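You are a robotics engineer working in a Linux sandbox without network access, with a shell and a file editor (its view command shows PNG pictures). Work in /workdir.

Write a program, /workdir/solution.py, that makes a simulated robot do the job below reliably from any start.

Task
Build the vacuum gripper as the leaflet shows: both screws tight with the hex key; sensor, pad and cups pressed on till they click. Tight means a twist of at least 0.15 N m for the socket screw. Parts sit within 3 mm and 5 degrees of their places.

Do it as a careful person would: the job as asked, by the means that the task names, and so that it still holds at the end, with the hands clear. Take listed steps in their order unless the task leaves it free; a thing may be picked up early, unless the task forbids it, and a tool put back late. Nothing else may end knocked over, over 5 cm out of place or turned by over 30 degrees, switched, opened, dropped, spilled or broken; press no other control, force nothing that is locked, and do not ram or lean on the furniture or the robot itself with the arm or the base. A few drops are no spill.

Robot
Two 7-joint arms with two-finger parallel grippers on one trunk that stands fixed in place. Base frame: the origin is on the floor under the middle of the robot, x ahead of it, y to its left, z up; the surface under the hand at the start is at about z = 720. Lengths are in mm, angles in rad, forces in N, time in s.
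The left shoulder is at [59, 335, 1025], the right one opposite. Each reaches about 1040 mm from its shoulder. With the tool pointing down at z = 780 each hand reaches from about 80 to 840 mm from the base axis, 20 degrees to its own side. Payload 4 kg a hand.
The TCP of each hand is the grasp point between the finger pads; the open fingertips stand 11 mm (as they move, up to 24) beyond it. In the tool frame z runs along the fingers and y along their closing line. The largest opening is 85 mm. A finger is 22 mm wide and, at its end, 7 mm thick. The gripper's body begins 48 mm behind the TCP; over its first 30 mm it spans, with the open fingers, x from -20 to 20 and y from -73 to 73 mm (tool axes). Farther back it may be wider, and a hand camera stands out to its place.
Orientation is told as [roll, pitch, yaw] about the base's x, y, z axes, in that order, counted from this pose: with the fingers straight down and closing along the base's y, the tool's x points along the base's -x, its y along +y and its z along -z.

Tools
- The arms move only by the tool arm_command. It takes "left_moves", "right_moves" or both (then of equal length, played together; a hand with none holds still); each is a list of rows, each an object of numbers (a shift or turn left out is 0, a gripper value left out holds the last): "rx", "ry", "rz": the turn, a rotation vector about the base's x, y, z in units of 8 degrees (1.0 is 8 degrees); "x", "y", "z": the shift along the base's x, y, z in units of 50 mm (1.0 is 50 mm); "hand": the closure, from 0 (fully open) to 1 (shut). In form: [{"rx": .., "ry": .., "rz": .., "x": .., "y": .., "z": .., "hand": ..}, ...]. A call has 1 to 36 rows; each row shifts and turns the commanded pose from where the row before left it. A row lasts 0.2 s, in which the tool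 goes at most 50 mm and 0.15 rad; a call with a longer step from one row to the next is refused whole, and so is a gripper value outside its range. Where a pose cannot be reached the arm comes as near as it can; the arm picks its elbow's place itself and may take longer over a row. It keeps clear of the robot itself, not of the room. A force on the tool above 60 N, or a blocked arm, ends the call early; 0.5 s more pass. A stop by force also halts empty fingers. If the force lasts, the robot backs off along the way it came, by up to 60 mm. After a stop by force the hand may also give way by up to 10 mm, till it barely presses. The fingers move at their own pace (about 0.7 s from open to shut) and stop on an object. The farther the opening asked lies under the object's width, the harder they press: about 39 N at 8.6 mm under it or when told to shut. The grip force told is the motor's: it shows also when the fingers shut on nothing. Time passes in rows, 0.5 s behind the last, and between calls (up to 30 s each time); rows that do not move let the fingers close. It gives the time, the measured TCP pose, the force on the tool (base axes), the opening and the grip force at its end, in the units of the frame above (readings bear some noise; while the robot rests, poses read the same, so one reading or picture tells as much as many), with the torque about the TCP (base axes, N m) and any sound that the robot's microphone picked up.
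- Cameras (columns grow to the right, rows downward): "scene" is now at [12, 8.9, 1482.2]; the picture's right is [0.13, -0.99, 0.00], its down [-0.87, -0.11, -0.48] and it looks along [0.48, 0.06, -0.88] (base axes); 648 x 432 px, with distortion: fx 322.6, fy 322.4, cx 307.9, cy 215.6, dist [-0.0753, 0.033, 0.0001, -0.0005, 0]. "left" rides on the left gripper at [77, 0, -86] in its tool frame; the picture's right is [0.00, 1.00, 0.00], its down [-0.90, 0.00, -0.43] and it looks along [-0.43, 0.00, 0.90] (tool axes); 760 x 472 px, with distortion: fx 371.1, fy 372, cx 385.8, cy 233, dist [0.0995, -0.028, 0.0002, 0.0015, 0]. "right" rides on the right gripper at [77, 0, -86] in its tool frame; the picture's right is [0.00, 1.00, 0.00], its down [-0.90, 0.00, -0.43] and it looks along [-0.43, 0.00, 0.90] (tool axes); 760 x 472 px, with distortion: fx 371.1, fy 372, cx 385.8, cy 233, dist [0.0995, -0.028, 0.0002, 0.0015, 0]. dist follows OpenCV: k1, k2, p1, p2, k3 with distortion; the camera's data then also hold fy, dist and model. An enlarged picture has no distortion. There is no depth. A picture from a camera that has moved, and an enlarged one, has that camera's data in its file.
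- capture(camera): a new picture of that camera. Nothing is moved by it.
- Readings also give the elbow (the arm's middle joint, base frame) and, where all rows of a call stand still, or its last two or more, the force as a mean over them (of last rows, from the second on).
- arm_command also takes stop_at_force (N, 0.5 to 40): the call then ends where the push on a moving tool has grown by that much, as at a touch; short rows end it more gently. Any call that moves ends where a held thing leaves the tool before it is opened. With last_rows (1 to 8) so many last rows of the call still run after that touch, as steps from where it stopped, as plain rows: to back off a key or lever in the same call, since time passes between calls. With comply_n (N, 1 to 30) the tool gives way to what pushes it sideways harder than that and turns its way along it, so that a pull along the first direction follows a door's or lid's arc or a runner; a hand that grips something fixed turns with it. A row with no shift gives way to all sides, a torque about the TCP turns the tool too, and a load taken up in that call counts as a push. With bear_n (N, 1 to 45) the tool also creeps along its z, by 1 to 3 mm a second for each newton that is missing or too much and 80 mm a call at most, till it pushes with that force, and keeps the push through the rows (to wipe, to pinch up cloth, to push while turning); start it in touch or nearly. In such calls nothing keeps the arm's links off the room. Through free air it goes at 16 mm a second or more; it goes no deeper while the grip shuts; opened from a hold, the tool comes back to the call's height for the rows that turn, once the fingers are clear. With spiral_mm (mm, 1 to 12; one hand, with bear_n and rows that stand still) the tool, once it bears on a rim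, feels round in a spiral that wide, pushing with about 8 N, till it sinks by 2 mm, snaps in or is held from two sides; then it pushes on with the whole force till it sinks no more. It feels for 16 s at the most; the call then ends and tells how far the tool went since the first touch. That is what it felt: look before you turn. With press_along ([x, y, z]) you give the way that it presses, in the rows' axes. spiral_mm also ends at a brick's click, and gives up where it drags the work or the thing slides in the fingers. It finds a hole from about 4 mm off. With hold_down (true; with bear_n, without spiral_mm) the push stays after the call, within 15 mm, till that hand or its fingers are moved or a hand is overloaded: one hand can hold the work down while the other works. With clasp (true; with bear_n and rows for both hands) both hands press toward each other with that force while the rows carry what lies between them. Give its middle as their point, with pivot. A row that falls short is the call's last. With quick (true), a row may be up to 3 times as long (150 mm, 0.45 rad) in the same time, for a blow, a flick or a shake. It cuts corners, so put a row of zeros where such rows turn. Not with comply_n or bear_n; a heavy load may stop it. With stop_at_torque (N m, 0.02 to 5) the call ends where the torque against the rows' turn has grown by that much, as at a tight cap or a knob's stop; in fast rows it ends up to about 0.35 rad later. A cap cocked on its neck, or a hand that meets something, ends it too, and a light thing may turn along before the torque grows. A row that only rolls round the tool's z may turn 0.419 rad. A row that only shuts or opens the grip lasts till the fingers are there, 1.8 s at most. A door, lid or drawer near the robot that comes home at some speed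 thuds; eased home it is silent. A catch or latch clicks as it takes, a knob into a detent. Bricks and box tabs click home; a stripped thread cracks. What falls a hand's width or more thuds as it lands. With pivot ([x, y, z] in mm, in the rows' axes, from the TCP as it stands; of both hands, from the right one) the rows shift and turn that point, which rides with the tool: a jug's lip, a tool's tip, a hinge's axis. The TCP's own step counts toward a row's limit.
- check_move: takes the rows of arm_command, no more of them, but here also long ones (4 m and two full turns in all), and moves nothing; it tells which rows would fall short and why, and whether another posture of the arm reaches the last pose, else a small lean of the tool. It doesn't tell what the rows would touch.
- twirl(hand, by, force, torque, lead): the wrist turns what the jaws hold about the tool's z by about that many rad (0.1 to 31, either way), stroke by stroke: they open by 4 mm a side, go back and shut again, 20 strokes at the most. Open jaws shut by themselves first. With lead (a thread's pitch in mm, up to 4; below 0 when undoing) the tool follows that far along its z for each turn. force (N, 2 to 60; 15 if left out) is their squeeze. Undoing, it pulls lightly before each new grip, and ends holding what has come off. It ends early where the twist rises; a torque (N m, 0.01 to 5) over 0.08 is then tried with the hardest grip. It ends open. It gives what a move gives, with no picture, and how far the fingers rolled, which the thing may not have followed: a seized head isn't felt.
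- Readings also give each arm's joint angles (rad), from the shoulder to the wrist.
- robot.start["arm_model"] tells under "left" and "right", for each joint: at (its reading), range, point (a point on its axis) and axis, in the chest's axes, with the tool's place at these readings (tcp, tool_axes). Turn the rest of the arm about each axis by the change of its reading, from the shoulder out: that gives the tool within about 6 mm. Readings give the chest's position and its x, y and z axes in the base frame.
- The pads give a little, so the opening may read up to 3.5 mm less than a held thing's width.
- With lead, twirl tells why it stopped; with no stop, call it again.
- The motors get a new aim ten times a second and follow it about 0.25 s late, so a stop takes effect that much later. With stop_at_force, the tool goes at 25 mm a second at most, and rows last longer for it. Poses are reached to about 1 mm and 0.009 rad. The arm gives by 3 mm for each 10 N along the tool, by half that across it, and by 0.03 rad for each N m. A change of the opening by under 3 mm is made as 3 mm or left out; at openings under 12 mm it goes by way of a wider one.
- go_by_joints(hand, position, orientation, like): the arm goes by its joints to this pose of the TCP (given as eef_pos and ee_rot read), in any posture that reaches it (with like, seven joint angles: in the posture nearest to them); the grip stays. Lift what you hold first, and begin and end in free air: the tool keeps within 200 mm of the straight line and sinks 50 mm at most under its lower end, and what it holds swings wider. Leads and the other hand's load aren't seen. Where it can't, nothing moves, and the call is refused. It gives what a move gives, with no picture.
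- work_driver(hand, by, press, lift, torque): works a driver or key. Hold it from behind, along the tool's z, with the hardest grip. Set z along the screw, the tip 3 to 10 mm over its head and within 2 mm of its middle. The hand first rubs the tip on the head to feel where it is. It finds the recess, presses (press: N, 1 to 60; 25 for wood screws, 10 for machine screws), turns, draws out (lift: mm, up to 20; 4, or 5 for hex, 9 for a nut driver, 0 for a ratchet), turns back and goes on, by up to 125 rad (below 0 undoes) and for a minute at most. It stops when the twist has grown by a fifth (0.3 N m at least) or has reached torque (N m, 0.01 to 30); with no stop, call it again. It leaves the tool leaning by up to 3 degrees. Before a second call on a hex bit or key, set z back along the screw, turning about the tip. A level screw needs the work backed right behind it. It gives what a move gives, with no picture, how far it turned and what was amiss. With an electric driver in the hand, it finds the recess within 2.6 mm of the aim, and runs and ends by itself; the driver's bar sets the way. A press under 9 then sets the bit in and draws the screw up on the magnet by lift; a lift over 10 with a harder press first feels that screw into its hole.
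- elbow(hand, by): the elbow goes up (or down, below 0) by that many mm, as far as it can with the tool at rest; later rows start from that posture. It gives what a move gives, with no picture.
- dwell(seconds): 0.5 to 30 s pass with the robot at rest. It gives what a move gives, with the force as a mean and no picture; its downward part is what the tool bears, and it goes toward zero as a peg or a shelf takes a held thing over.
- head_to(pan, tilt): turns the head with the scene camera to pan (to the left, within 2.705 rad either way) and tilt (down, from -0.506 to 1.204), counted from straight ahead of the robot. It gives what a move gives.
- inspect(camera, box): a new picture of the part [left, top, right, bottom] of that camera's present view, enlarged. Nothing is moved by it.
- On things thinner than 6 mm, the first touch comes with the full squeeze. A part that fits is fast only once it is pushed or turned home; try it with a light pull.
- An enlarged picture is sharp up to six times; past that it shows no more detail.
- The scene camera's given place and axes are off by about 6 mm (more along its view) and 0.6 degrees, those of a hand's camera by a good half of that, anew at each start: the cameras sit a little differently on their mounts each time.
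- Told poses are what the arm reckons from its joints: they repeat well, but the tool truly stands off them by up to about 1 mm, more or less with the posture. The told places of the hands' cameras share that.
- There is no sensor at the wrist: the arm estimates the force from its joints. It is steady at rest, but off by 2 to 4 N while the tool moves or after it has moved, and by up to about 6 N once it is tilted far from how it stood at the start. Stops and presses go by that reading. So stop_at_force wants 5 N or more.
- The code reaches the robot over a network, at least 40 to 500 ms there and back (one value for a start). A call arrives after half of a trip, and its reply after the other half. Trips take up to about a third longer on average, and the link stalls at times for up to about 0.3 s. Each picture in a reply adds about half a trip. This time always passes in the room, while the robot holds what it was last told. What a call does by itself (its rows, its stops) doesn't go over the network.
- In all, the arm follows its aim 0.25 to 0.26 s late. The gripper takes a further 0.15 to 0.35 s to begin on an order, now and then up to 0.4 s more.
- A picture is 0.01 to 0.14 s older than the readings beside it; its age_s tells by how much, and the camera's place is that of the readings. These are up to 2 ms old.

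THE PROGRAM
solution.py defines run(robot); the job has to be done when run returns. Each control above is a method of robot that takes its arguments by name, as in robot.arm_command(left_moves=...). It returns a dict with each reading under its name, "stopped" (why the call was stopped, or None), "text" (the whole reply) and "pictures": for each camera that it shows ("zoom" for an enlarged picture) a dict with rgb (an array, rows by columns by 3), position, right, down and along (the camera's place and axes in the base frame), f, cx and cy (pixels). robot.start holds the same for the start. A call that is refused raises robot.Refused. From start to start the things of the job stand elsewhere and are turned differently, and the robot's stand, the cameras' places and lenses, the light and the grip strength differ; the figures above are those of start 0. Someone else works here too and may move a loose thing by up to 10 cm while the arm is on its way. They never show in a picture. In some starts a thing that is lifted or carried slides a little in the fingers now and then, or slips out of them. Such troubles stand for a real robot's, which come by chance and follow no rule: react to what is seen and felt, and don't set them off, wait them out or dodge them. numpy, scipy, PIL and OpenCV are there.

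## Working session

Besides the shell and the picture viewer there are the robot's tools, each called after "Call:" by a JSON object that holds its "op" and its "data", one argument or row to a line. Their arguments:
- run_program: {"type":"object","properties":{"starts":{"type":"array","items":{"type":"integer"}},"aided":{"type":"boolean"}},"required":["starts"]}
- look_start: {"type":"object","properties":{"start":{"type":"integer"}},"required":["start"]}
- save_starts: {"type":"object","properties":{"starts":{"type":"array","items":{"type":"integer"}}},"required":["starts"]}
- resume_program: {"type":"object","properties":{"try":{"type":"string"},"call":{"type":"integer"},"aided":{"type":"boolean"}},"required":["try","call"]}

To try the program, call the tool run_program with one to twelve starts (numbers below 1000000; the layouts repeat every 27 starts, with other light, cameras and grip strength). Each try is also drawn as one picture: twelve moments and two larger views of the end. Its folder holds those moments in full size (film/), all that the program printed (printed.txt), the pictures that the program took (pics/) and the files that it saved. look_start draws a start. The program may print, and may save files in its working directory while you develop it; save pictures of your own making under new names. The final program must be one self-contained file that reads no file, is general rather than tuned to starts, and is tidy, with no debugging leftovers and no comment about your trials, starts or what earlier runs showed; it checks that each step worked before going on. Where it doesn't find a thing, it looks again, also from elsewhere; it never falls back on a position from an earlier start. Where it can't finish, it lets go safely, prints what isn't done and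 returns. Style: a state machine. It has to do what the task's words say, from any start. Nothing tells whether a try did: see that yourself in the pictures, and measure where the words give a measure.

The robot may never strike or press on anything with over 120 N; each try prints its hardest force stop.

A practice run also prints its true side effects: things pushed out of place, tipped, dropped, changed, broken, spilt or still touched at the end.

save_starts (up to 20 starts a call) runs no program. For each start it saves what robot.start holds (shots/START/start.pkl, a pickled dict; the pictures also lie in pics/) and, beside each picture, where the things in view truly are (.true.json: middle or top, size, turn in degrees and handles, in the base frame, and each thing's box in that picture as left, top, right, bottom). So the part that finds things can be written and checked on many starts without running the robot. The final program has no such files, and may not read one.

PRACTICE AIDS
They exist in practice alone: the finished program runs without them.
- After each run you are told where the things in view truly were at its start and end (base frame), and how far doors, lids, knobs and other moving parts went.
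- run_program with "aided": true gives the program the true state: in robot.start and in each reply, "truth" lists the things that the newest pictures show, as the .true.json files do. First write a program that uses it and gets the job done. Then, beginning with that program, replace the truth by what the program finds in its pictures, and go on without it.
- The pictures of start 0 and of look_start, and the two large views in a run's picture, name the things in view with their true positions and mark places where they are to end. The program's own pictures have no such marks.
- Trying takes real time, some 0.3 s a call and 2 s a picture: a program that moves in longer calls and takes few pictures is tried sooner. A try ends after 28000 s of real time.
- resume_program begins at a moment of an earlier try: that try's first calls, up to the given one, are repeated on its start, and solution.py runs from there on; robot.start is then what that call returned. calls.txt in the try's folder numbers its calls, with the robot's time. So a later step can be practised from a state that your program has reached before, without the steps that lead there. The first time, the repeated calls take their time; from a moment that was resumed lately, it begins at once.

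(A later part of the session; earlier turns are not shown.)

```bash
cd /workdir && cat src/a_geometry.py src/b_hand.py src/d_arm.py
```

```text
"""Assembles the vacuum gripper on its stand, in the order of the leaflet.

Lengths are in mm and angles in rad. The program is a state machine (class Job) on top of
  - models of the parts, the fixtures and the hand, made of boxes and cylinders,
  - vision, which fits these models to pictures from the hand cameras,
  - a planner, which chooses collision-free grips and turns parts over by regripping,
  - the arms' moves, with force stops wherever something may be touched.
"""
import contextlib
import itertools
from collections import namedtuple
from functools import lru_cache

import cv2
import numpy as np
from scipy.spatial.transform import Rotation

TABLE = 720.0
UP = np.array([0.0, 0.0, 1.0])
DOWNWARD = np.diag([-1.0, 1.0, -1.0])


# ---------------------------------------------------------------------------------------------
# Geometry
# ---------------------------------------------------------------------------------------------

def turn(vector):
    """Rotation matrix (or matrices) of a rotation vector."""
    vector = np.asarray(vector, float)
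    return Rotation.from_rotvec(vector.reshape(-1, 3)).as_matrix().reshape(*vector.shape, 3)


def unit(v):
    v = np.asarray(v, float)
    return v / np.maximum(np.linalg.norm(v, axis=-1, keepdims=True), 1e-9)


def angle(a, b):
    return np.arccos(np.clip((unit(a) * unit(b)).sum(-1), -1, 1))


def wrap(a):
    return (a + np.pi) % (2 * np.pi) - np.pi


def swing(a, b):
    """Rotation vector of the shortest turn that takes direction a to direction b."""
    axis = np.cross(a, b) + [1e-9, 0, 0]
    return unit(axis) * angle(a, b)[..., None]


def heading(a):
    return np.array([np.cos(a), np.sin(a), 0.0])


class Pose:
    """A place and an orientation."""

    def __init__(self, p=(0, 0, 0), R=np.eye(3)):
        self.p, self.R = np.array(p, float), R

    def __call__(self, points):
        return np.asarray(points, float) @ self.R.T + self.p

    def __matmul__(self, other):
        return Pose(self(other.p), self.R @ other.R)

    def __add__(self, shift):
        return Pose(self.p + shift, self.R)

    def local(self, points):
        return (np.asarray(points, float) - self.p) @ self.R

    def inverse(self):
        return Pose(-self.p @ self.R, self.R.T)

    def distance(self, other):
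        """How far the poses are apart, with a turn counted at a lever of 100 mm."""
        return np.linalg.norm(self.p - other.p) + 100 * Rotation.from_matrix(self.R @ other.R.T).magnitude()

    @property
    def axis(self):
        return self.R[:, 2]

    @property
    def yaw(self):
        return np.arctan2(self.R[1, 0], self.R[0, 0])

    @property
    def tilt(self):
        return float(angle(self.axis, UP))


class Solid:
    """A box or, if round, a cylinder about its own z."""

    def __init__(self, pose, half, round_=False):
        self.pose, self.half, self.round = pose, np.array(half, float), round_

    def moved(self, pose):
        return Solid(pose @ self.pose, self.half, self.round)

    def corners(self, grow=0.0):
        ring = RING[::3] if self.round else np.array([[1, 1, 0], [1, -1, 0], [-1, -1, 0], [-1, 1, 0]])
        return self.pose(np.vstack([ring + UP, ring - UP]) * (self.half + grow))

    def skin(self, step):
        """Points on the surface, at most step apart."""
        ticks = [np.linspace(-1, 1, int(np.ceil(2 * h / step)) + 1) for h in self.half]
        grid = np.stack(np.meshgrid(*ticks), -1).reshape(-1, 3)
        grid = grid[abs(grid).max(1) > 0.999]
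        if self.round:
            grid[:, :2] = unit(grid[:, :2]) * abs(grid[:, :2]).max(1, keepdims=True)
        return self.pose(grid * self.half)


RING = np.array([heading(a) for a in np.arange(48) * np.pi / 24])


def box(x, y, z0, z1, hx, hy, yaw=0.0):
    return Solid(Pose((x, y, (z0 + z1) / 2), turn(UP * yaw)), (hx, hy, (z1 - z0) / 2))


def post(x, y, z0, z1, r):
    return Solid(Pose((x, y, (z0 + z1) / 2)), (r, r, (z1 - z0) / 2), True)


class Obstacles:
    """A set of solids, arranged for distance queries."""

    def __init__(self, solids):
        self.p = np.array([s.pose.p for s in solids])
        self.R = np.array([s.pose.R for s in solids])
        self.half = np.array([s.half for s in solids])
        self.round = np.array([s.round for s in solids])
        reach = (abs(self.R) @ self.half[..., None])[..., 0]
        self.low, self.high = self.p - reach, self.p + reach
        sides = np.array([(x, y, z) for x in (-1, 1) for y in (-1, 1) for z in (-1, 1)], float)
        half = self.half * np.where(self.round[:, None], [0.71, 0.71, 1], 1)
        self.corners = ((sides * half[:, None]) @ self.R.transpose(0, 2, 1) + self.p[:, None]).reshape(-1, 3)

    def gap(self, points, most=12.0):
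        """Least distance of the points from the solids (below 0 inside), up to most."""
        near = ((points.max(0, initial=-np.inf) > self.low - most) & (points.min(0, initial=np.inf) < self.high + most)).all(1)
        if not near.any():
            return most
        local = (points[None] - self.p[near, None]) @ self.R[near]
        d = abs(local) - self.half[near, None]
        rounds = self.round[near]
        d[rounds, :, 0] = np.hypot(local[rounds, :, 0], local[rounds, :, 1]) - self.half[near][rounds, :1]
        d[rounds, :, 1] = -1e3
        outside = np.maximum(d, 0)
        return min(most, float((np.sqrt((outside * outside).sum(2)) + np.minimum(d.max(2), 0)).min()))

    def hide(self, points, eye):
        """Which of the points the solids hide from the eye."""
        o = (points[None] - self.p[:, None]) @ self.R
        d = (eye - self.p[:, None]) @ self.R - o + 1e-9
        half = np.maximum(self.half[:, None] - 0.3, 0.01)
        t0, t1 = (-half - o) / d, (half - o) / d
        first, last = np.minimum(t0, t1).max(2), np.maximum(t0, t1).min(2)
        a, b = (d[..., :2] ** 2).sum(2), (o[..., :2] * d[..., :2]).sum(2)
        root = np.sqrt(np.maximum(b * b - a * ((o[..., :2] ** 2).sum(2) - half[..., 0] ** 2), 0))
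        first = np.where(self.round[:, None], np.maximum(first, (-b - root) / a), first)
        last = np.where(self.round[:, None], np.minimum(last, (-b + root) / a), last)
        return ((last > np.maximum(first, 0)) & (first < 1)).any(0)


# ---------------------------------------------------------------------------------------------
# The hand, in its tool frame
# ---------------------------------------------------------------------------------------------

STROKE = 85.0


def fingertip(width):
    """How far the fingertips stand beyond the TCP at this opening."""
    return np.sqrt(57.15 ** 2 - (width / 2 - 5.7) ** 2) - 32.7


def link(a, b, half_x, half_thick):
    """A bar of the finger linkage between two points (y, z)."""
    a, b = np.array([0, *a]), np.array([0, *b])
    R = turn([np.arctan2(a[1] - b[1], b[2] - a[2]), 0, 0])
    return Solid(Pose((a + b) / 2, R), (half_x, half_thick, np.linalg.norm(b - a) / 2))


@lru_cache(None)
def hand_solids(width):
    """The hand at this opening: the two finger pads first."""
    h, e, shut = width / 2, fingertip(width), 1 - width / STROKE
    crank = (62 - 7 * shut, -87 + 24 * shut)
    solids = [box(0, s * (h + 3.5), e - 37, e, 11, 3.5) for s in (1, -1)]
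    for s in (1, -1):
        solids += [link((s * (h + 5), e - 24), (s * (h + 25), e - 51), 12, 5),
                   link((s * (h + 22), e - 47), (s * crank[0], crank[1]), 13, 7),
                   link((s * (h + 9), e - 40), (s * 13, -77), 19.5, 6)]
    camera = Solid(Pose((82, 0, -97), turn([0, -0.445, 0])), (22, 22, 13))
    return solids + [camera, box(0, 0, -90, -60, 20, 62), box(0, 0, -150, -72, 37, 43),
                     box(52, 0, -185, -120, 42, 52), post(0, 0, -330, -150, 48)]


@lru_cache(None)
def hand_skin(width):
    """Points on the hand's surface, in three groups: finger pads, linkage, body."""
    solids = hand_solids(width)
    return [np.vstack([s.skin(step) for s in group])
            for group, step in ((solids[:2], 4.5), (solids[2:8], 9), (solids[8:], 22))]


@lru_cache(None)
def hand_body(width):
    return Obstacles(hand_solids(width))


def clearance(obstacles, tool, width, most=12.0):
    """The hand's distance from the obstacles at this tool pose and opening, up to most."""
    width = min(int(round(width)), int(STROKE))
    for points in hand_skin(width):
        most = obstacles.gap(tool(points), most)
        if most < -1:
            return most
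    corners = tool.local(obstacles.corners)
    corners = corners[(abs(corners - [30, 0, -150]) < np.array([80, 75, 180]) + most).all(1)]
    return hand_body(width).gap(corners, most) if len(corners) else most


# ---------------------------------------------------------------------------------------------
# The arms
# ---------------------------------------------------------------------------------------------

UPPER_ARM, FOREARM, WRIST_TO_TCP = 420.8, 314.3, 309.5


class Trouble(Exception):
    """A step did not work and is worth another try."""


class Slipped(Trouble):
    """The held thing seems to have left the fingers."""


def tool_turn(lean, yaw):
    """The tool's orientation: turned by yaw about the vertical, then leaned by a rotation vector."""
    return turn(lean) @ turn(np.multiply.outer(yaw, UP)) @ DOWNWARD


def lean_and_yaw(R):
    """The inverse of tool_turn."""
    lean = swing(-UP, R[..., 2])
    upright = turn(-lean) @ R @ DOWNWARD
    return lean, np.arctan2(upright[..., 1, 0], upright[..., 0, 0])


class Arm:
    """One arm with its gripper. Its natural yaw has the hand camera on the side far from the shoulder.

    sounds is what has been heard during its moves; tried lists the tool poses at which the present step has been tried.
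    """

    def __init__(self, robot, name):
        self.robot, self.name = robot, name
        self.side = 1 if name == "left" else -1
        self.shoulder = np.array([59.0, 335.0 * self.side, 1025.0])
        self.reply = robot.start
        self.sounds, self.tried, self.at_rest = "", [], True

    def read(self, what):
        return self.reply[f"{self.name}_{what}"]

    @property
    def pose(self):
        return Pose(self.read("eef_pos"), Rotation.from_euler("xyz", self.read("ee_rot")).as_matrix() @ DOWNWARD)

    @property
    def opening(self):
        return self.read("opening")

    @property
    def force(self):
        return np.array(self.read("wrist_force"))

    @property
    def parking(self):
        p = np.array([470.0, 340.0 * self.side, 1100.0])
        return Pose(p, self.leaning(p))

    def parked_other(self):
        """The room that the other hand takes up while it is parked."""
        x, y, z = self.parking.p
        return post(x + 20, -y, z - 30, z + 400, 110)

    def azimuth(self, p):
        return np.arctan2(p[..., 1] - self.shoulder[1], p[..., 0] - self.shoulder[0])

    def leaning(self, p, lean=0.0, twist=0.0):
        """The orientation at p that leans away from the shoulder, twisted from the natural yaw."""
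        a = self.azimuth(p)
        return tool_turn(np.multiply.outer(-lean, heading(a + np.pi / 2)), a + np.pi + twist)

    def strain(self, p, R):
        """How awkward tool poses are with the elbow up; infinite where the arm cannot take them."""
        z = R[..., 2]
        span = p - WRIST_TO_TCP * z - self.shoulder
        reach = np.linalg.norm(span, axis=-1)
        out = unit(span)
        across = unit(np.cross(UP, out))
        cos = np.clip((UPPER_ARM ** 2 + reach ** 2 - FOREARM ** 2) / (2 * UPPER_ARM * reach), -1, 1)[..., None]
        forearm = unit(span - UPPER_ARM * (cos * out + np.sqrt(1 - cos ** 2) * np.cross(out, across)))
        roll = abs(np.arctan2((z * across).sum(-1), (z * np.cross(across, forearm)).sum(-1)))
        bend = angle(z, forearm)
        spin = angle(R[..., 1], np.cross(z, forearm))
        twist = abs(wrap(lean_and_yaw(R)[1] - self.azimuth(p) - np.pi))
        ahead = span[..., 0]
        excess = [(reach - 690) / 25, (420 - reach) / 40, (0.55 - bend) / 0.2, (bend - 1.75) / 0.15,
                  (spin - 1.7) / 0.5, roll / 1.3, twist / 2.2, (180 - ahead) / 50]
        able = ((reach > 345) & (reach < 731) & (bend > 0.25) & (bend < 1.97) & (ahead > 110)
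                & (roll < 1.9) & (spin < 2.55) & (twist < 2.55))
        return np.where(able, sum(np.maximum(e, 0) ** 2 for e in excess), np.inf)

    def reluctance(self, tool):
        """The cost of trying a tool pose that is much like those tried before."""
        return 2.0 * sum(tool.distance(tried) < 25 for tried in self.tried)

    def within_reach(self, pose, reach=715.0):
        """The pose, drawn toward the shoulder if the arm would have to stretch for it."""
        span = pose.p - WRIST_TO_TCP * pose.axis - self.shoulder
        excess = np.hypot(*span[:2]) - np.sqrt(reach ** 2 - span[2] ** 2)
        return pose + -max(excess, 0) * unit(span * [1, 1, 0])

    def between(self, start, goal, step, twist_near=0.0):
        """Poses from start to goal, a row apart, on the side of the turn that the wrist allows."""
        (lean0, yaw0), (lean1, yaw1) = lean_and_yaw(start.R), lean_and_yaw(goal.R)
        middle0, middle1 = self.azimuth(start.p) + np.pi + twist_near, self.azimuth(goal.p) + np.pi
        yaw0, yaw1 = middle0 + wrap(yaw0 - middle0), middle1 + wrap(yaw1 - middle1)
        turned = np.hypot(np.linalg.norm(lean1 - lean0), yaw1 - yaw0)
        n = int(np.ceil(max(1, np.linalg.norm(goal.p - start.p) / step, turned / 0.13)))
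        return [Pose(start.p + t * (goal.p - start.p), tool_turn(lean0 + t * (lean1 - lean0), yaw0 + t * (yaw1 - yaw0)))
                for t in np.arange(1, n + 1) / n]

    def rows(self, legs):
        """Rows of arm_command for legs of (goal pose, mm per row), from where the tool stands."""
        rows, last, twist = [], self.pose, -self.side * self.read("joint angles")[6]
        for goal, step in legs:
            for pose in self.between(last, goal, step, twist):
                spin = Rotation.from_matrix(pose.R @ last.R.T).as_rotvec() / np.radians(8)
                values = [*(pose.p - last.p) / 50, *spin]
                rows.append(dict(zip(("x", "y", "z", "rx", "ry", "rz"), map(float, values))))
                last = pose
            twist = 0.0
        return rows

    def call(self, tool, **arguments):
        self.reply = getattr(self.robot, tool)(**arguments)
        self.at_rest = tool == "dwell"
        self.sounds += "".join(line for line in self.reply["text"].split("\n") if line.startswith("heard"))
        if "left the tool" in (self.reply["stopped"] or ""):
            raise Slipped("the fingers have closed further on the part")
        return self.reply["stopped"]

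    def play(self, rows, **options):
        """Plays the rows; tells why they were stopped, if they were."""
        for i in range(0, len(rows), 36):
            stopped = self.call("arm_command", **{self.name + "_moves": rows[i:i + 36]}, **options)
            if stopped:
                return stopped
        return None

    def rest(self):
        """Waits till the last move has died away."""
        if not self.at_rest:
            self.call("dwell", seconds=0.5)

    def go(self, legs, width=None):
        """Moves through free air, and sets the opening on the way."""
        rows = self.rows(legs)
        if width is not None:
            rows[0]["hand"] = float(np.clip(1 - width / STROKE, 0, 1))
        stopped = self.play(rows)
        goal = legs[-1][0]
        if not stopped and self.pose.distance(goal) > 8:
            stopped = self.play(self.rows([(goal, 25)]))
        if stopped or self.pose.distance(goal) > 12:
            raise Trouble(f"the {self.name} arm did not get to its goal ({stopped})")

    def settle(self, goal, tolerance=0.5):
        """Takes out what is left of the error after a move."""
        for gain in (1.0, 0.7, 0.7):
            pose = self.pose
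            if np.linalg.norm(pose.p - goal.p) < tolerance and pose.distance(goal) < tolerance + 0.8:
                return
            self.play(self.rows([(Pose(pose.p + gain * (goal.p - pose.p), goal.R), 8)]) + [{}])

    def feel(self, goal, step=5.0):
        """Moves slowly to the goal or to a touch; tells how far it stayed short along the way."""
        way = unit(goal.p - self.pose.p)
        self.play(self.rows([(goal, step)]), stop_at_force=6.0)
        return float((goal.p - self.pose.p) @ way)

    def approach(self, goal):
        """Moves slowly to the goal; tells if it got there. The force reading is noisy, so one stop is no proof of a touch."""
        return any(self.feel(goal) < 2.5 for _ in range(2))

    def set_width(self, width):
        """Opens or shuts the fingers. A soft part that gives way in them is taken for one that has left."""
        with contextlib.suppress(Slipped):
            self.play([{"hand": float(np.clip(1 - width / STROKE, 0, 1))}])

    def raise_elbow(self):
        """Brings the elbow back up if it has swung out to the side."""
        pose = self.pose
        across = unit(np.cross(UP, pose.p - WRIST_TO_TCP * pose.axis - self.shoulder))
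        if abs((self.read("elbow") - self.shoulder) @ across) > 90:
            self.call("elbow", hand=self.name, by=200)
```

```bash
cd /workdir && cat src/h_bench.py src/j_seats.py
```

```text
# ---------------------------------------------------------------------------------------------
# The bench: what is known to stand where
# ---------------------------------------------------------------------------------------------

TABLE_EDGE = -395.0
TABLE_TOP = box(0, 0, -50, 0, 900, 900)
WALLS = [box(480, 0, 0, 900, 100, 900), box(0, 740, 0, 900, 900, 100), box(0, -760, 0, 900, 900, 100)]


class Thing:
    """A thing that is to be handled.

    sure is false once it may have moved, seat is set once it is mounted, sunk is how far a screw has been turned in,
    misses is how often the fingers have failed to get it where it lies.
    """

    def __init__(self, kind, pose, sure=True):
        self.kind, self.pose, self.sure = kind, pose, sure
        self.seat, self.sunk, self.misses = None, 0.0, 0

    @property
    def middle(self):
        return self.pose(self.kind.shape.middle)

    @property
    def solids(self):
        return [s.moved(self.pose) for s in self.kind.shape.solids]


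class Bench:
    """The stand with the fixtures that go with it, the leaflet (in the stand's frame) and the things found."""

    def __init__(self, stand, leaflet):
        self.stand, self.leaflet, self.things = stand, leaflet, []

    def fixed(self, solids):
        return [s.moved(self.stand) for s in solids]

    def sheet(self, margin):
        sheet = LEAFLET.solids[0]
        return self.fixed([Solid(self.leaflet @ sheet.pose, sheet.half + margin)])

    def screens(self, *but):
        """All that may hide something."""
        return (self.fixed(STAND.solids[1:] + [RACK, SOCKET]) + self.sheet(0)
                + [s for thing in self.things if thing not in but for s in thing.solids])

    def floors(self):
        return self.fixed([TABLE_TOP, *BASES])

    def floor_under(self, point):
        at = self.stand.local(point)
        return TABLE + max([2 * b.half[2] for b in BASES if (abs(at - b.pose.p) < b.half)[:2].all()] or [0])

    def hurdles(self, *but):
        """All that stands up from the floors."""
        return self.screens(*but) + self.sheet(9) + self.fixed(FITTINGS + WALLS)

    def obstacles(self, *but):
        return Obstacles(self.floors() + self.hurdles(*but))

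    def bare_skin(self, shape, pose):
        """Points on a thing's surface, but for those where it may sit on a peg or in a hole."""
        points = pose(shape.skin)
        return points[np.linalg.norm(self.stand.local(points)[:, None, :2] - PEGS_AND_HOLES, axis=2).min(1) > 7.6]

    def in_rack(self, key):
        """Whether the key at this pose stands in its hole as it should; it may lean a little there."""
        off = np.linalg.norm(key(17 * UP) - (self.stand @ KEY_HOME)(17 * UP))
        return off < 4.5 and key.tilt < 0.15 and abs(np.sin(key.yaw)) < 0.3

    def bare_spot(self, thing, side, room):
        """A place on this side of the table, not far from its middle, that has so much room if any has."""
        hurdles = Obstacles(self.hurdles(thing) + self.fixed(BASES))
        places = self.stand([(x, side * y, 6) for x in range(-290, -140, 20) for y in range(20, 330, 20)])
        return max(places, key=lambda place: hurdles.gap(place[None], room) - 0.1 * np.linalg.norm(place[:2] - (480, 90 * side)))

    def of_kind(self, kind):
        return [thing for thing in self.things if thing.kind is kind]


def find_stand(view):
    """The stand's rough place in a picture of the whole bench, by the pattern that the grey bases make."""
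    cell = 3.0
    x, y = np.meshgrid(np.arange(250, 1050, cell), np.arange(-800, 800, cell), indexing="ij")
    redness = sample(view.redness - view.blueness / 2, view.project(np.stack([x, y, 0 * x + TABLE + 4], -1)))
    grey = np.float32(ramp(redness - np.percentile(redness, 25), 0, 0.4))
    u, v = np.meshgrid(np.arange(-180, 181, cell), np.arange(-510, 511, cell), indexing="ij")
    outside = np.min([np.maximum(abs(u - b.pose.p[0]) - b.half[0], abs(v - b.pose.p[1]) - b.half[1]) for b in BASES], 0)
    pattern = np.float32(-np.clip(outside / 3, -1, 1) * (abs(outside) < 18))
    pattern[pattern < 0] *= -pattern[pattern > 0].sum() / pattern[pattern < 0].sum()
    match = cv2.matchTemplate(grey, pattern, cv2.TM_CCORR)
    at = np.unravel_index(match.argmax(), match.shape)
    return Pose((x[at] + 180, y[at] + 510, TABLE))


def find_leaflet(view, stand):
    """The leaflet's pose in the stand's frame, and the share of its border that bears it out."""
    shot = Shot(view, stand.p, 0)
    lies = [R for lean in (0.5, 0.56, 0.62) for R in yaws(0.04, 0.13, turn([0, lean, 0]))]
    fits = [fit(LEAFLET, pose, [shot], [9, 6, 4, 3, 2], [10, 10, 0, 0, 0.03, 0.05])
            for _, pose in guesses(LEAFLET, [shot], stand((238, 35, 126)), lies, 100, 0)[:6]]
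    pose, share, _ = max(fits, key=lambda f: f[1])
    return stand.inverse() @ pose, share


def table_colour(views):
    """The table is the least red of what these views show."""
    pixels = np.vstack([v.colours.reshape(-1, 3) for v in views])
    redness = np.concatenate([v.redness[::4, ::4].ravel() for v in views])
    return np.median(pixels[redness < np.percentile(redness, 30)], 0)


def calibrate(views, stand):
    """Fits the stand's pose and the camera's error to views from all sides; gives both and how well they fit."""
    shots = [Shot(view, stand.p, STAND.radius) for view in views]
    seen = [guesses(STAND, [shot], stand(STAND.middle), yaws(0.04, 0.1), 30, 0)[0][1].p for shot in shots]
    error = np.zeros(6)
    pose, share, _ = fit(STAND, Pose(np.median(seen, 0)), shots, [7, 6, 5, 4, 3, 2, 1.5, 1, 0.7, 0.5, 0.5],
                         [10, 10, 0, 0, 0, 0.05], error=error)
    return pose, error, share


def spots(kind, view, bench, thorough):
    """Places in the view where the kind's colour shows; unless thorough, not on any known thing."""
    scale = view.scale(view.on_level(view.size / 2, TABLE))
    others = [thing for thing in bench.things if thorough and thing.kind is not kind]
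    known = view.hand + bench.screens(*others) + bench.fixed(BOLTS + [STAND_LABEL]) * (kind.colour is wiry)
    mask = np.uint8((kind.colour(view, scale) > 0.5) & ~view.cover(known, 2.0))
    disc = cv2.getStructuringElement(cv2.MORPH_ELLIPSE, (int(kind.grain * scale) | 1,) * 2)
    mask = cv2.morphologyEx(cv2.morphologyEx(mask, cv2.MORPH_CLOSE, disc), cv2.MORPH_OPEN, disc)
    _, _, stats, centres = cv2.connectedComponentsWithStats(mask)
    ground, places = bench.obstacles(), []
    for area, centre in zip(stats[1:, 4] / scale ** 2, centres[1:]):
        if kind.patch[0] < area < kind.patch[1]:
            ray = np.array([view.on_level(centre, z) for z in np.arange(TABLE + 110, TABLE - 4, -2)])
            level = ray[ground.hide(ray, view.pose.p).argmax(), 2]
            places.append(view.on_level(centre, level + 3 + min(kind.shape.middle[2], 20 if kind.big else 8)))
    return [place for place in places if bench.stand.local(place)[0] > TABLE_EDGE]


def sightings(kinds, views, bench, thorough):
    """For each kind: where things of it seem to lie in these views, as (merit, place), the likeliest first."""
    found = {kind: [] for kind in kinds}
    for view in views:
        for kind in kinds:
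            for place in spots(kind, view, bench, thorough):
                pose, value = recognise(kind, [view], place, bench, quick=True)
                found[kind].append((value, pose(kind.shape.middle) if value > kind.proof else place))
    for seen in found.values():
        seen.sort(key=lambda s: -s[0])
        seen[:] = [s for i, s in enumerate(seen) if all(np.linalg.norm((s[1] - t[1])[:2]) > 11 for t in seen[:i])]
    return found


# ---------------------------------------------------------------------------------------------
# The seats, in the order of the leaflet
# ---------------------------------------------------------------------------------------------

PLATE_LEVEL = 49.2
SCREW_TRAVEL = 6.8
SCREW_PITCH = 1.25


class Seat:
    """Where a thing belongs, in the frame of the mounted plate.

    entry is how far above its seat the thing first meets its pin or hole; drops are the heights
    at which it may be let go, the best first; click tells that it has to be pressed home.
    """

    def __init__(self, kind, place, entry, drops, click=False):
        self.kind, self.place, self.entry, self.drops, self.click = KINDS[kind], place, entry, drops, click
        self.name = f"{kind} at ({place[0]:.0f}, {place[1]:.0f})" if any(place[:2]) else kind
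        self.reversible = kind in ("spring", "collar")

    def pose(self, plate):
        return plate @ Pose(self.place)

    def goals(self, plate):
        """The poses in which the thing may be let go, with their extra costs. The key may be set right later."""
        ways = [(Pose(), 0.0)] + [(Pose(2 * self.kind.shape.middle, turn([np.pi, 0, 0])), 0.0)] * self.reversible
        if self.kind.shape is KEY:
            ways += [(Pose(R=turn(UP * i * np.pi / 8)), 2.0 if i == 8 else 5.0) for i in range(1, 16)]
        return [((self.pose(plate) + UP * drop) @ way, (drop - self.drops[0]) / 4 + extra) for drop in self.drops for way, extra in ways]

    def has(self, pose, plate):
        """Whether a thing at this pose sits in the seat or, if it has to click, is ready to be pressed home."""
        middle = self.kind.shape.middle
        x, y, z = self.pose(plate).local(pose(middle)) - middle
        tilt = min(pose.tilt, np.pi - pose.tilt) if self.reversible else pose.tilt
        twist = 0.0 if self.kind.round else abs(wrap(pose.yaw - plate.yaw))
        return np.hypot(x, y) < 2.2 and -2.5 < z < (self.entry - 2 if self.click else 2.8) and max(tilt, twist) < 0.1


GASKET_SEAT = Seat("gasket", (0, 0, 45 - PLATE_LEVEL), 12, (4.5, 6.5))
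PLATE_SEAT = Seat("plate", (0, 0, 0), 7.8, (0.5,))
SCREW_SEATS = [Seat("screw", (x, y, -7.2), 15.2, (1.5, 5, 8)) for x, y in SCREW_HOLES]
LATER_SEATS = ([Seat("sensor", (*SENSOR_HOLE, -4), 12, (1.5, 5), True), Seat("pad", (0, 0, 20), 8, (1,), True)]
               + [Seat("spring", (x, y, 7.6), 33.4, (4, 10, 16)) for x, y in STEMS]
               + [Seat("collar", (x, y, 23.8), 17.2, (2, 7)) for x, y in STEMS]
               + [Seat("cup", (x, y, 34.3), 6.7, (1,), True) for x, y in STEMS])
KEY_SEAT = Seat("key", KEY_HOME.p - UP * PLATE_LEVEL, 33, (3, 12))
SEATS = [GASKET_SEAT, PLATE_SEAT, *SCREW_SEATS, *LATER_SEATS]
```

```bash
cd /workdir && cat src/i_plan.py
```

```text
# ---------------------------------------------------------------------------------------------
# Planning grips. A thing gets to its seat in one carry or, if it has to be turned over or to
# change hands, in several, between which it rests on the table.
# ---------------------------------------------------------------------------------------------

STANDOFF = 45.0
DARINGS = (0.0, 0.4, 1.0)
CARRY_COST = 3.0


def pitched(pitches, spins=(0.0,)):
    """Tool orientations that close across a thing's z."""
    return [turn(UP * spin) @ turn([0, pitch, 0]) @ DOWNWARD for spin in spins for pitch in pitches]


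class Hold:
    """A pair of faces to hold a thing by, width apart, from z0 to z1 and reach to each side of its axis.

    tools are the tool orientations for it. squeeze is how far the jaws are told to close past the width,
    give is how far they may really get, least is the least length of the faces that the pads must cover.
    All of this is told in frame, a pose in the thing's own frame.
    """

    def __init__(self, width, z0, z1, tools, squeeze=9.0, reach=0.0, least=3.5, give=4.6, cost=0.0, frame=Pose()):
        self.width, self.z0, self.z1, self.tools, self.frame = width, z0, z1, tools, frame
        self.squeeze, self.reach, self.least, self.give, self.cost = squeeze, reach, least, give, cost

    def grips(self, shape):
        """Each way to lay the finger pads on the faces, as (tool pose in the thing's frame, cost, hold)."""
        tip, middle = fingertip(self.width), UP * (self.z0 + self.z1) / 2
        levels = np.linspace(self.z0, self.z1, 21)[:, None] * UP
        for R in self.tools:
            face = levels + np.linspace(-self.reach, self.reach, 9)[:, None, None] * np.cross(R[:, 1], UP)
            for bite, shift in itertools.product((0.5, 2, 3.5, 6, 10), (0,) if shape is PLATE else (0, -4.5, 4.5, -8, 8)):
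                tool = Pose(middle + R @ (shift, 0, bite - tip), R)
                x, _, z = tool.local(face).transpose(2, 0, 1)
                covered = ((abs(x) < 10) & (z < tip - 0.7)).any(0).mean() * (self.z1 - self.z0)
                tool = self.frame @ tool
                if covered >= self.least and hand_body(int(self.width) + 3).gap(tool.local(shape.skin)) > 0.3:
                    short = max(1 - covered / min(self.z1 - self.z0, 12), 0)
                    yield tool, self.cost + 5 * short ** 2 + (shift / 12) ** 2 + (max(5 - bite, 0) / 6) ** 2, self


def end_to_end(shape, radius, **more):
    """The hold by the two end faces of a round thing."""
    return Hold(shape.height, -radius, radius, pitched([0.0], (0, np.pi)), reach=radius, cost=2,
                frame=Pose(shape.middle, turn([np.pi / 2, 0, 0])), **more)


ALL_ROUND = pitched(np.radians(np.arange(-171, 181, 9)))
NEAR_UPRIGHT = np.radians([-24, -16, -8, 0, 8, 16, 24])
ACROSS_KEY = pitched(np.radians(np.arange(-135, 136, 9)), (np.pi / 2, -np.pi / 2))
KEY_FROM_BEHIND = Hold(16, 86, 106, pitched([0.0], (0, np.pi)), 16, 35)

HOLDS = {
    "gasket": [Hold(76, 0, 4, pitched(NEAR_UPRIGHT, (0, np.pi)), 3.5, 31, 1.5),
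               Hold(62, 0, 4, pitched(NEAR_UPRIGHT, (np.pi / 2, -np.pi / 2)), 3.5, 38, 1.5)],
    "plate": [Hold(18, 8, 18, pitched(NEAR_UPRIGHT, np.arange(24) * np.pi / 12))],
    "key": [KEY_FROM_BEHIND, Hold(70, 86, 106, ACROSS_KEY, 9, 6, cost=3), Hold(6.4, 44, 76, ACROSS_KEY, 6.4, least=10, cost=4)],
    "screw": [Hold(13, 22, 30, ALL_ROUND)],
    "sensor": [Hold(16, 12, 34, ALL_ROUND, least=5)],
    "pad": [Hold(52, 18, 27, ALL_ROUND), Hold(22, 0, 11, ALL_ROUND)],
    "spring": [Hold(14, 0, 16, ALL_ROUND, least=6)],
    "collar": [Hold(18, 0, 10, ALL_ROUND)],
    "cup": [Hold(20, 10, 18.7, ALL_ROUND, 8.5, give=7)]}

HOLDS_IN_NEED = {
    "screw": [end_to_end(SCREW, 4), Hold(8, 3, 20, ALL_ROUND, 8, least=6, cost=2)],
    "sensor": [end_to_end(SENSOR, 5), Hold(12, 1, 11, ALL_ROUND, least=5, cost=2)],
    "spring": [end_to_end(SPRING, 7, give=7)],
    "collar": [end_to_end(COLLAR, 9)],
    "cup": [end_to_end(CUP, 7, squeeze=8.5, give=7)]}

RESTING_TILTS = {"screw": (1.42, 1.75), "sensor": (1.57,), "pad": (0, 0.87, 1.35), "spring": (0, 1.57),
                 "collar": (0, 1.57), "cup": (0, 1.4, 1.75), "plate": (0,), "gasket": (0,), "key": (1.57,)}


class Grips:
    """Grips as arrays: tool poses in the thing's frame (p, R), their costs and their holds."""

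    def __init__(self, grips):
        tools, costs, self.holds = zip(*grips)
        self.p, self.R = np.array([t.p for t in tools]), np.array([t.R for t in tools])
        self.cost = np.array(costs)
        self.attitudes, first, self.attitude = np.unique(self.R, return_index=True, return_inverse=True, axis=0)
        self.attitude, self.attitude_p = self.attitude.ravel(), self.p[first]
        self.hull = np.array([Pose(p, R)(hand_hull(int(hold.width))) for p, R, hold in zip(self.p, self.R, self.holds)])


@lru_cache(None)
def hand_hull(width):
    """The corners of the hand that come lowest, however it leans."""
    solids = hand_solids(width)
    return np.vstack([solids[i].corners() for i in (0, 1, 4, 7, 8, 10)])


@lru_cache(None)
def grips_of(name, in_need):
    holds = HOLDS[name] + HOLDS_IN_NEED.get(name, []) * in_need
    return Grips([grip for hold in holds for grip in hold.grips(KINDS[name].shape)])


def steps(way, step):
    """Points along a way that is given as shifts from its start, with the length gone at each."""
    corners = np.array([np.zeros(3), *way])
    lengths = np.r_[0, np.cumsum(np.linalg.norm(np.diff(corners, axis=0), axis=1))]
    gone = np.arange(step, lengths[-1] + step, step)
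    return zip(np.stack([np.interp(gone, lengths, c) for c in corners.T], 1), gone)


def ways_out(points, obstacles):
    """Ways to lift a thing's points clear, as lists of shifts: straight up if that is free, else sideways first."""
    start = min(obstacles.gap(points), 0.5)

    def free(way):
        return all(obstacles.gap(points + shift, 3) > min(start - 0.8 + 0.12 * gone, 1.8) for shift, gone in steps(way, 2.5))

    if free([UP * STANDOFF]):
        return [[UP * STANDOFF]]
    for far in (5, 12, 22, 36):
        ways = [[UP * lift, UP * lift + far * side, UP * STANDOFF + far * side] for lift in (4, 8, 1.5) for side in RING[::3]]
        ways = [way for way in ways if free(way)]
        if ways:
            return ways[:6]
    return []


class Stop:
    """A pose at which one arm may take a thing up or let it go, with the cost of each grip there.

    The costs begin as lower bounds; resolve makes that of one grip true by testing for collisions.
    """

    def __init__(self, arm, kind, grips, pose, ways, room, extra=0.0):
        self.arm, self.grips, self.ways, self.room = arm, grips, ways, room
        level = turn(UP * np.arctan2(pose.axis[1], pose.axis[0])) @ turn([0, pose.tilt, 0])
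        self.poses = [Pose(pose.p, R) for R in level @ turn(np.arange(24)[:, None] * UP * np.pi / 12)] if kind.round else [pose]
        frames = np.array([pose.R for pose in self.poses])
        R = frames[None] @ grips.attitudes[:, None]
        p = pose.p + np.einsum("sij,gj->gsi", frames, grips.attitude_p)
        lean = angle(R[..., 2], -UP)
        strain = (arm.strain(p, R) + arm.strain(p + 40 * UP, R)) / 2 + lean ** 2 + (np.maximum(lean - 0.85, 0) / 0.17) ** 2
        lowest = pose.p[2] + (grips.hull @ frames[:, 2].T).min(1)
        self.costs = np.where(lowest > TABLE + room.floor_gap, strain[grips.attitude] + extra, np.inf)
        self.least = self.costs.min(1)
        self.way_of = {}

    def tool(self, grip, spin):
        return self.poses[spin] @ Pose(self.grips.p[grip], self.grips.R[grip])

    def resolve(self, grip):
        """Tells by how much the grip's cost has risen."""
        before = self.least[grip]
        while True:
            spin = self.costs[grip].argmin()
            if (grip, spin) in self.way_of or np.isinf(self.costs[grip, spin]):
                self.least[grip] = self.costs[grip, spin]
                return self.least[grip] - before if np.isfinite(before) else 0.0
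            cost, self.way_of[grip, spin] = self.room.cost(self.tool(grip, spin), self.grips.holds[grip].width, self.ways)
            self.costs[grip, spin] += cost

    def visit(self, grip):
        spin = self.costs[grip].argmin()
        hold = self.grips.holds[grip]
        return Visit(self.arm, self.poses[spin], self.tool(grip, spin), hold, hold.width + self.room.play, self.way_of[grip, spin])


Visit = namedtuple("Visit", "arm pose tool hold opening way")


class Room:
    """The room that one arm has for handling one thing; daring lets it go closer to what is in the way."""

    def __init__(self, bench, arm, *but, daring=0.0):
        self.floors = Obstacles(bench.floors())
        self.hurdles = Obstacles(bench.hurdles(*but) + [arm.parked_other()])
        self.floor_gap, self.least_gap, self.play = 1.2 - 0.8 * daring, 1.0 - 1.8 * daring, 9.0 - 5 * daring
        self.arm = arm

    def cost(self, tool, width, ways):
        """The cost of the hand's coming and going at this tool pose, and the way for it with the thing."""
        shut = clearance(self.hurdles, tool, width, 3)
        if shut < self.least_gap or min(clearance(self.floors, tool, w, 3) for w in (width, width + self.play)) < self.floor_gap:
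            return np.inf, None
        gap = shut + 4
        for back in (0, 10, 25, STANDOFF):
            gap = min(gap, clearance(self.hurdles, tool + -back * tool.axis, width + self.play, 7))
            if gap < self.least_gap:
                return np.inf, None
        for way in ways:
            if all(clearance(self.hurdles, tool + shift, width, 3) >= self.least_gap for shift, _ in steps(way, 15)):
                return ((7 - gap) / 3.5) ** 2 + self.arm.reluctance(tool), way
        return np.inf, None


def cheapest(starts, rests, ends):
    """The cheapest chain of at most three carries from a start to an end, or one that is nearly as cheap.

    starts and ends are lists of stops; each rest is a list with one stop for each arm.
    Gives the chain's cost and its first carry, as the visits to take the thing and to leave it.
    """
    stops = [stop for rest in rests for stop in rest]
    grips, found = starts[0].grips, (np.inf, None, None)
    for rounds in itertools.count():
        if rounds == 60:
            for stop, grip in itertools.product(starts, range(len(grips.cost))):
                stop.resolve(grip)
        leaving, chains = starts, [[(0.0, [])] * len(starts)]
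        best = (np.inf, None)
        for depth in range(3 if rests else 1):
            arrivals = carries(leaving, chains[-1], ends + stops, grips)
            best = min([best, *arrivals[:len(ends)]], key=lambda a: a[0])
            either = iter(arrivals[len(ends):])
            at_rests = [min([next(either) for _ in rest], key=lambda a: a[0]) for rest in rests]
            leaving = stops
            chains.append([chain for chain, rest in zip(at_rests, rests) for _ in rest])
        cost, chain = best
        if cost + min(0.1 + 0.02 * rounds, 1.0) >= found[0]:
            return found
        cost += sum(stop.resolve(grip) for stop, grip in {(stop, grip) for *pair, grip in chain for stop in pair})
        if cost < found[0]:
            first, second, grip = chain[0]
            found = cost, first.visit(grip), second.visit(grip)


def carries(sources, chains, targets, grips):
    """For each target, the cheapest of the chains to the sources with one more carry added, as (cost, chain)."""
    found = {}
    for arm in {stop.arm for stop in targets}:
        own = [i for i, stop in enumerate(sources) if stop.arm is arm]
        if own:
            costs = np.array([sources[i].least + chains[i][0] for i in own])
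            found[arm] = costs.min(0) + grips.cost + CARRY_COST, np.array(own)[costs.argmin(0)]
    arrivals = []
    for target in targets:
        costs, source = found.get(target.arm, (np.inf, None))
        costs = costs + target.least
        grip = costs.argmin()
        if np.isinf(costs[grip]):
            arrivals.append((np.inf, None))
        else:
            arrivals.append((costs[grip], chains[source[grip]][1] + [(sources[source[grip]], target, grip)]))
    return arrivals


def resting_poses(bench, thing):
    """Poses in which the thing may be laid on free spots of the table."""
    shape, poses = thing.kind.shape, []
    for place in (bench.bare_spot(thing, side, shape.radius + 70) for side in (-1, 1)):
        for tilt in RESTING_TILTS[thing.kind.name]:
            for R in yaws(np.pi / 6, first=turn([tilt, 0, 0])) if tilt or not thing.kind.round else UPRIGHT:
                pose = Pose(place - R @ shape.middle, R)
                poses.append(pose + UP * (TABLE + 1.0 - pose(shape.skin)[:, 2].min()))
    return poses


def plan(bench, arms, thing, goals, ignored=(), daring=0.0):
    """The cost of bringing the thing to one of the goals, and the first carry for it.

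    goals are pairs of a pose and an extra cost; with none, the thing is only to be laid aside.
    """
    kind, grips = thing.kind, grips_of(thing.kind.name, daring > 0)
    rooms = {arm: Room(bench, arm, thing, *ignored, daring=daring) for arm in arms}
    ways = ways_out(bench.bare_skin(kind.shape, thing.pose), bench.obstacles(thing, *ignored)) or [[UP * STANDOFF]] * (daring > 0)

    def stops(pose, ways, extra=0.0):
        return [Stop(arm, kind, grips, pose, ways, rooms[arm], extra) for arm in arms]

    starts = stops(thing.pose, ways)
    ends = [stop for pose, extra in goals for stop in stops(pose, [[UP * STANDOFF]], extra)]
    direct = cheapest(starts, [], ends) if ends else (np.inf,)
    if direct[0] < 2 * CARRY_COST + 1.5:
        return direct
    rests = [stops(pose, [[UP * STANDOFF]], 0.3 * pose.tilt * (not goals)) for pose in resting_poses(bench, thing)]
    return cheapest(starts, rests, ends) if ends else cheapest(starts, [], sum(rests, []))


def plan_push(bench, arms, thing):
    """How the shut fingertips can best push the thing into the open: an arm, its first tool pose and the shift, or None."""
    obstacles = bench.obstacles(thing)
    hurdles = Obstacles(bench.hurdles(thing) + bench.fixed(BASES) * bool(bench.floor_under(thing.middle) == TABLE))
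    skin, column = thing.pose(thing.kind.shape.skin), thing.middle + np.arange(0, 70, 7)[:, None] * UP
    least = min(obstacles.gap(skin + UP), 0.5) - 0.8
    options = []
    for way in RING[::3]:
        shifts = list(itertools.takewhile(lambda shift: obstacles.gap(skin + UP + shift) > least, np.arange(4, 61, 4)[:, None] * way))
        gains = [(hurdles.gap(column + shift, 30) - hurdles.gap(column, 30)) / 2 + shift @ way / 20 for shift in shifts]
        for tool in pushing_poses(skin, way) if len(shifts) > 2 else ():
            for arm in arms:
                cost = arm.strain(tool.p, tool.R) + arm.reluctance(tool)
                options.append((cost - max(gains), cost, arm, tool, shifts, gains))
    best = (1.5, None)
    for bound, cost, arm, tool, shifts, gains in sorted(options, key=lambda option: option[0]):
        if bound > best[0] - 0.5:
            break
        if all(clearance(obstacles, tool + -back * tool.axis, 0, 3) > 1.2 for back in (0, 10, 25, STANDOFF)):
            free = list(itertools.takewhile(lambda shift: clearance(obstacles, tool + shift, 0, 3) > 1.2, shifts))
            for shift, gain in zip(free[2:], gains[2:]):
                best = min(best, (cost - gain, (arm, tool, shift)), key=lambda b: b[0])
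    return best[1]


def pushing_poses(skin, way):
    """Tool poses that have the shut fingertips just behind these points, for a push along the way."""
    low, high = skin[:, 2].min(), skin[:, 2].max()
    leans = [np.zeros(3)] + [lean * side for lean in (0.3, 0.6, 0.9) for side in RING[::4]]
    for lean, yaw, z in itertools.product(leans, np.arange(8) * np.pi / 4, (low + 2.5, max(low + 4, high - 4))):
        R = tool_turn(lean, yaw)
        tips = hand_skin(0)[0] @ R.T
        tips = tips[tips[:, 2] < tips[:, 2].min() + high - z]
        p = skin.mean(0) - tips.mean(0)
        yield Pose(p + way * ((skin @ way).min() - 3 - ((p + tips) @ way).max()) + UP * (z - p[2] - tips[:, 2].min()), R)


def best_visit(bench, arm, thing, grips, goals, daring=0.0):
    """The best visit of this arm to one of the goals with one of these grips, or None."""
    room = Room(bench, arm, thing, daring=daring)
    stops = [Stop(arm, thing.kind, Grips(grips), pose, [[UP * STANDOFF]], room, extra) for pose, extra in goals]
    while True:
        stop = min(stops, key=lambda stop: stop.least.min())
        grip = stop.least.argmin()
        if np.isinf(stop.least[grip]):
            return None
        if stop.resolve(grip) == 0:
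            return stop.visit(grip)
```

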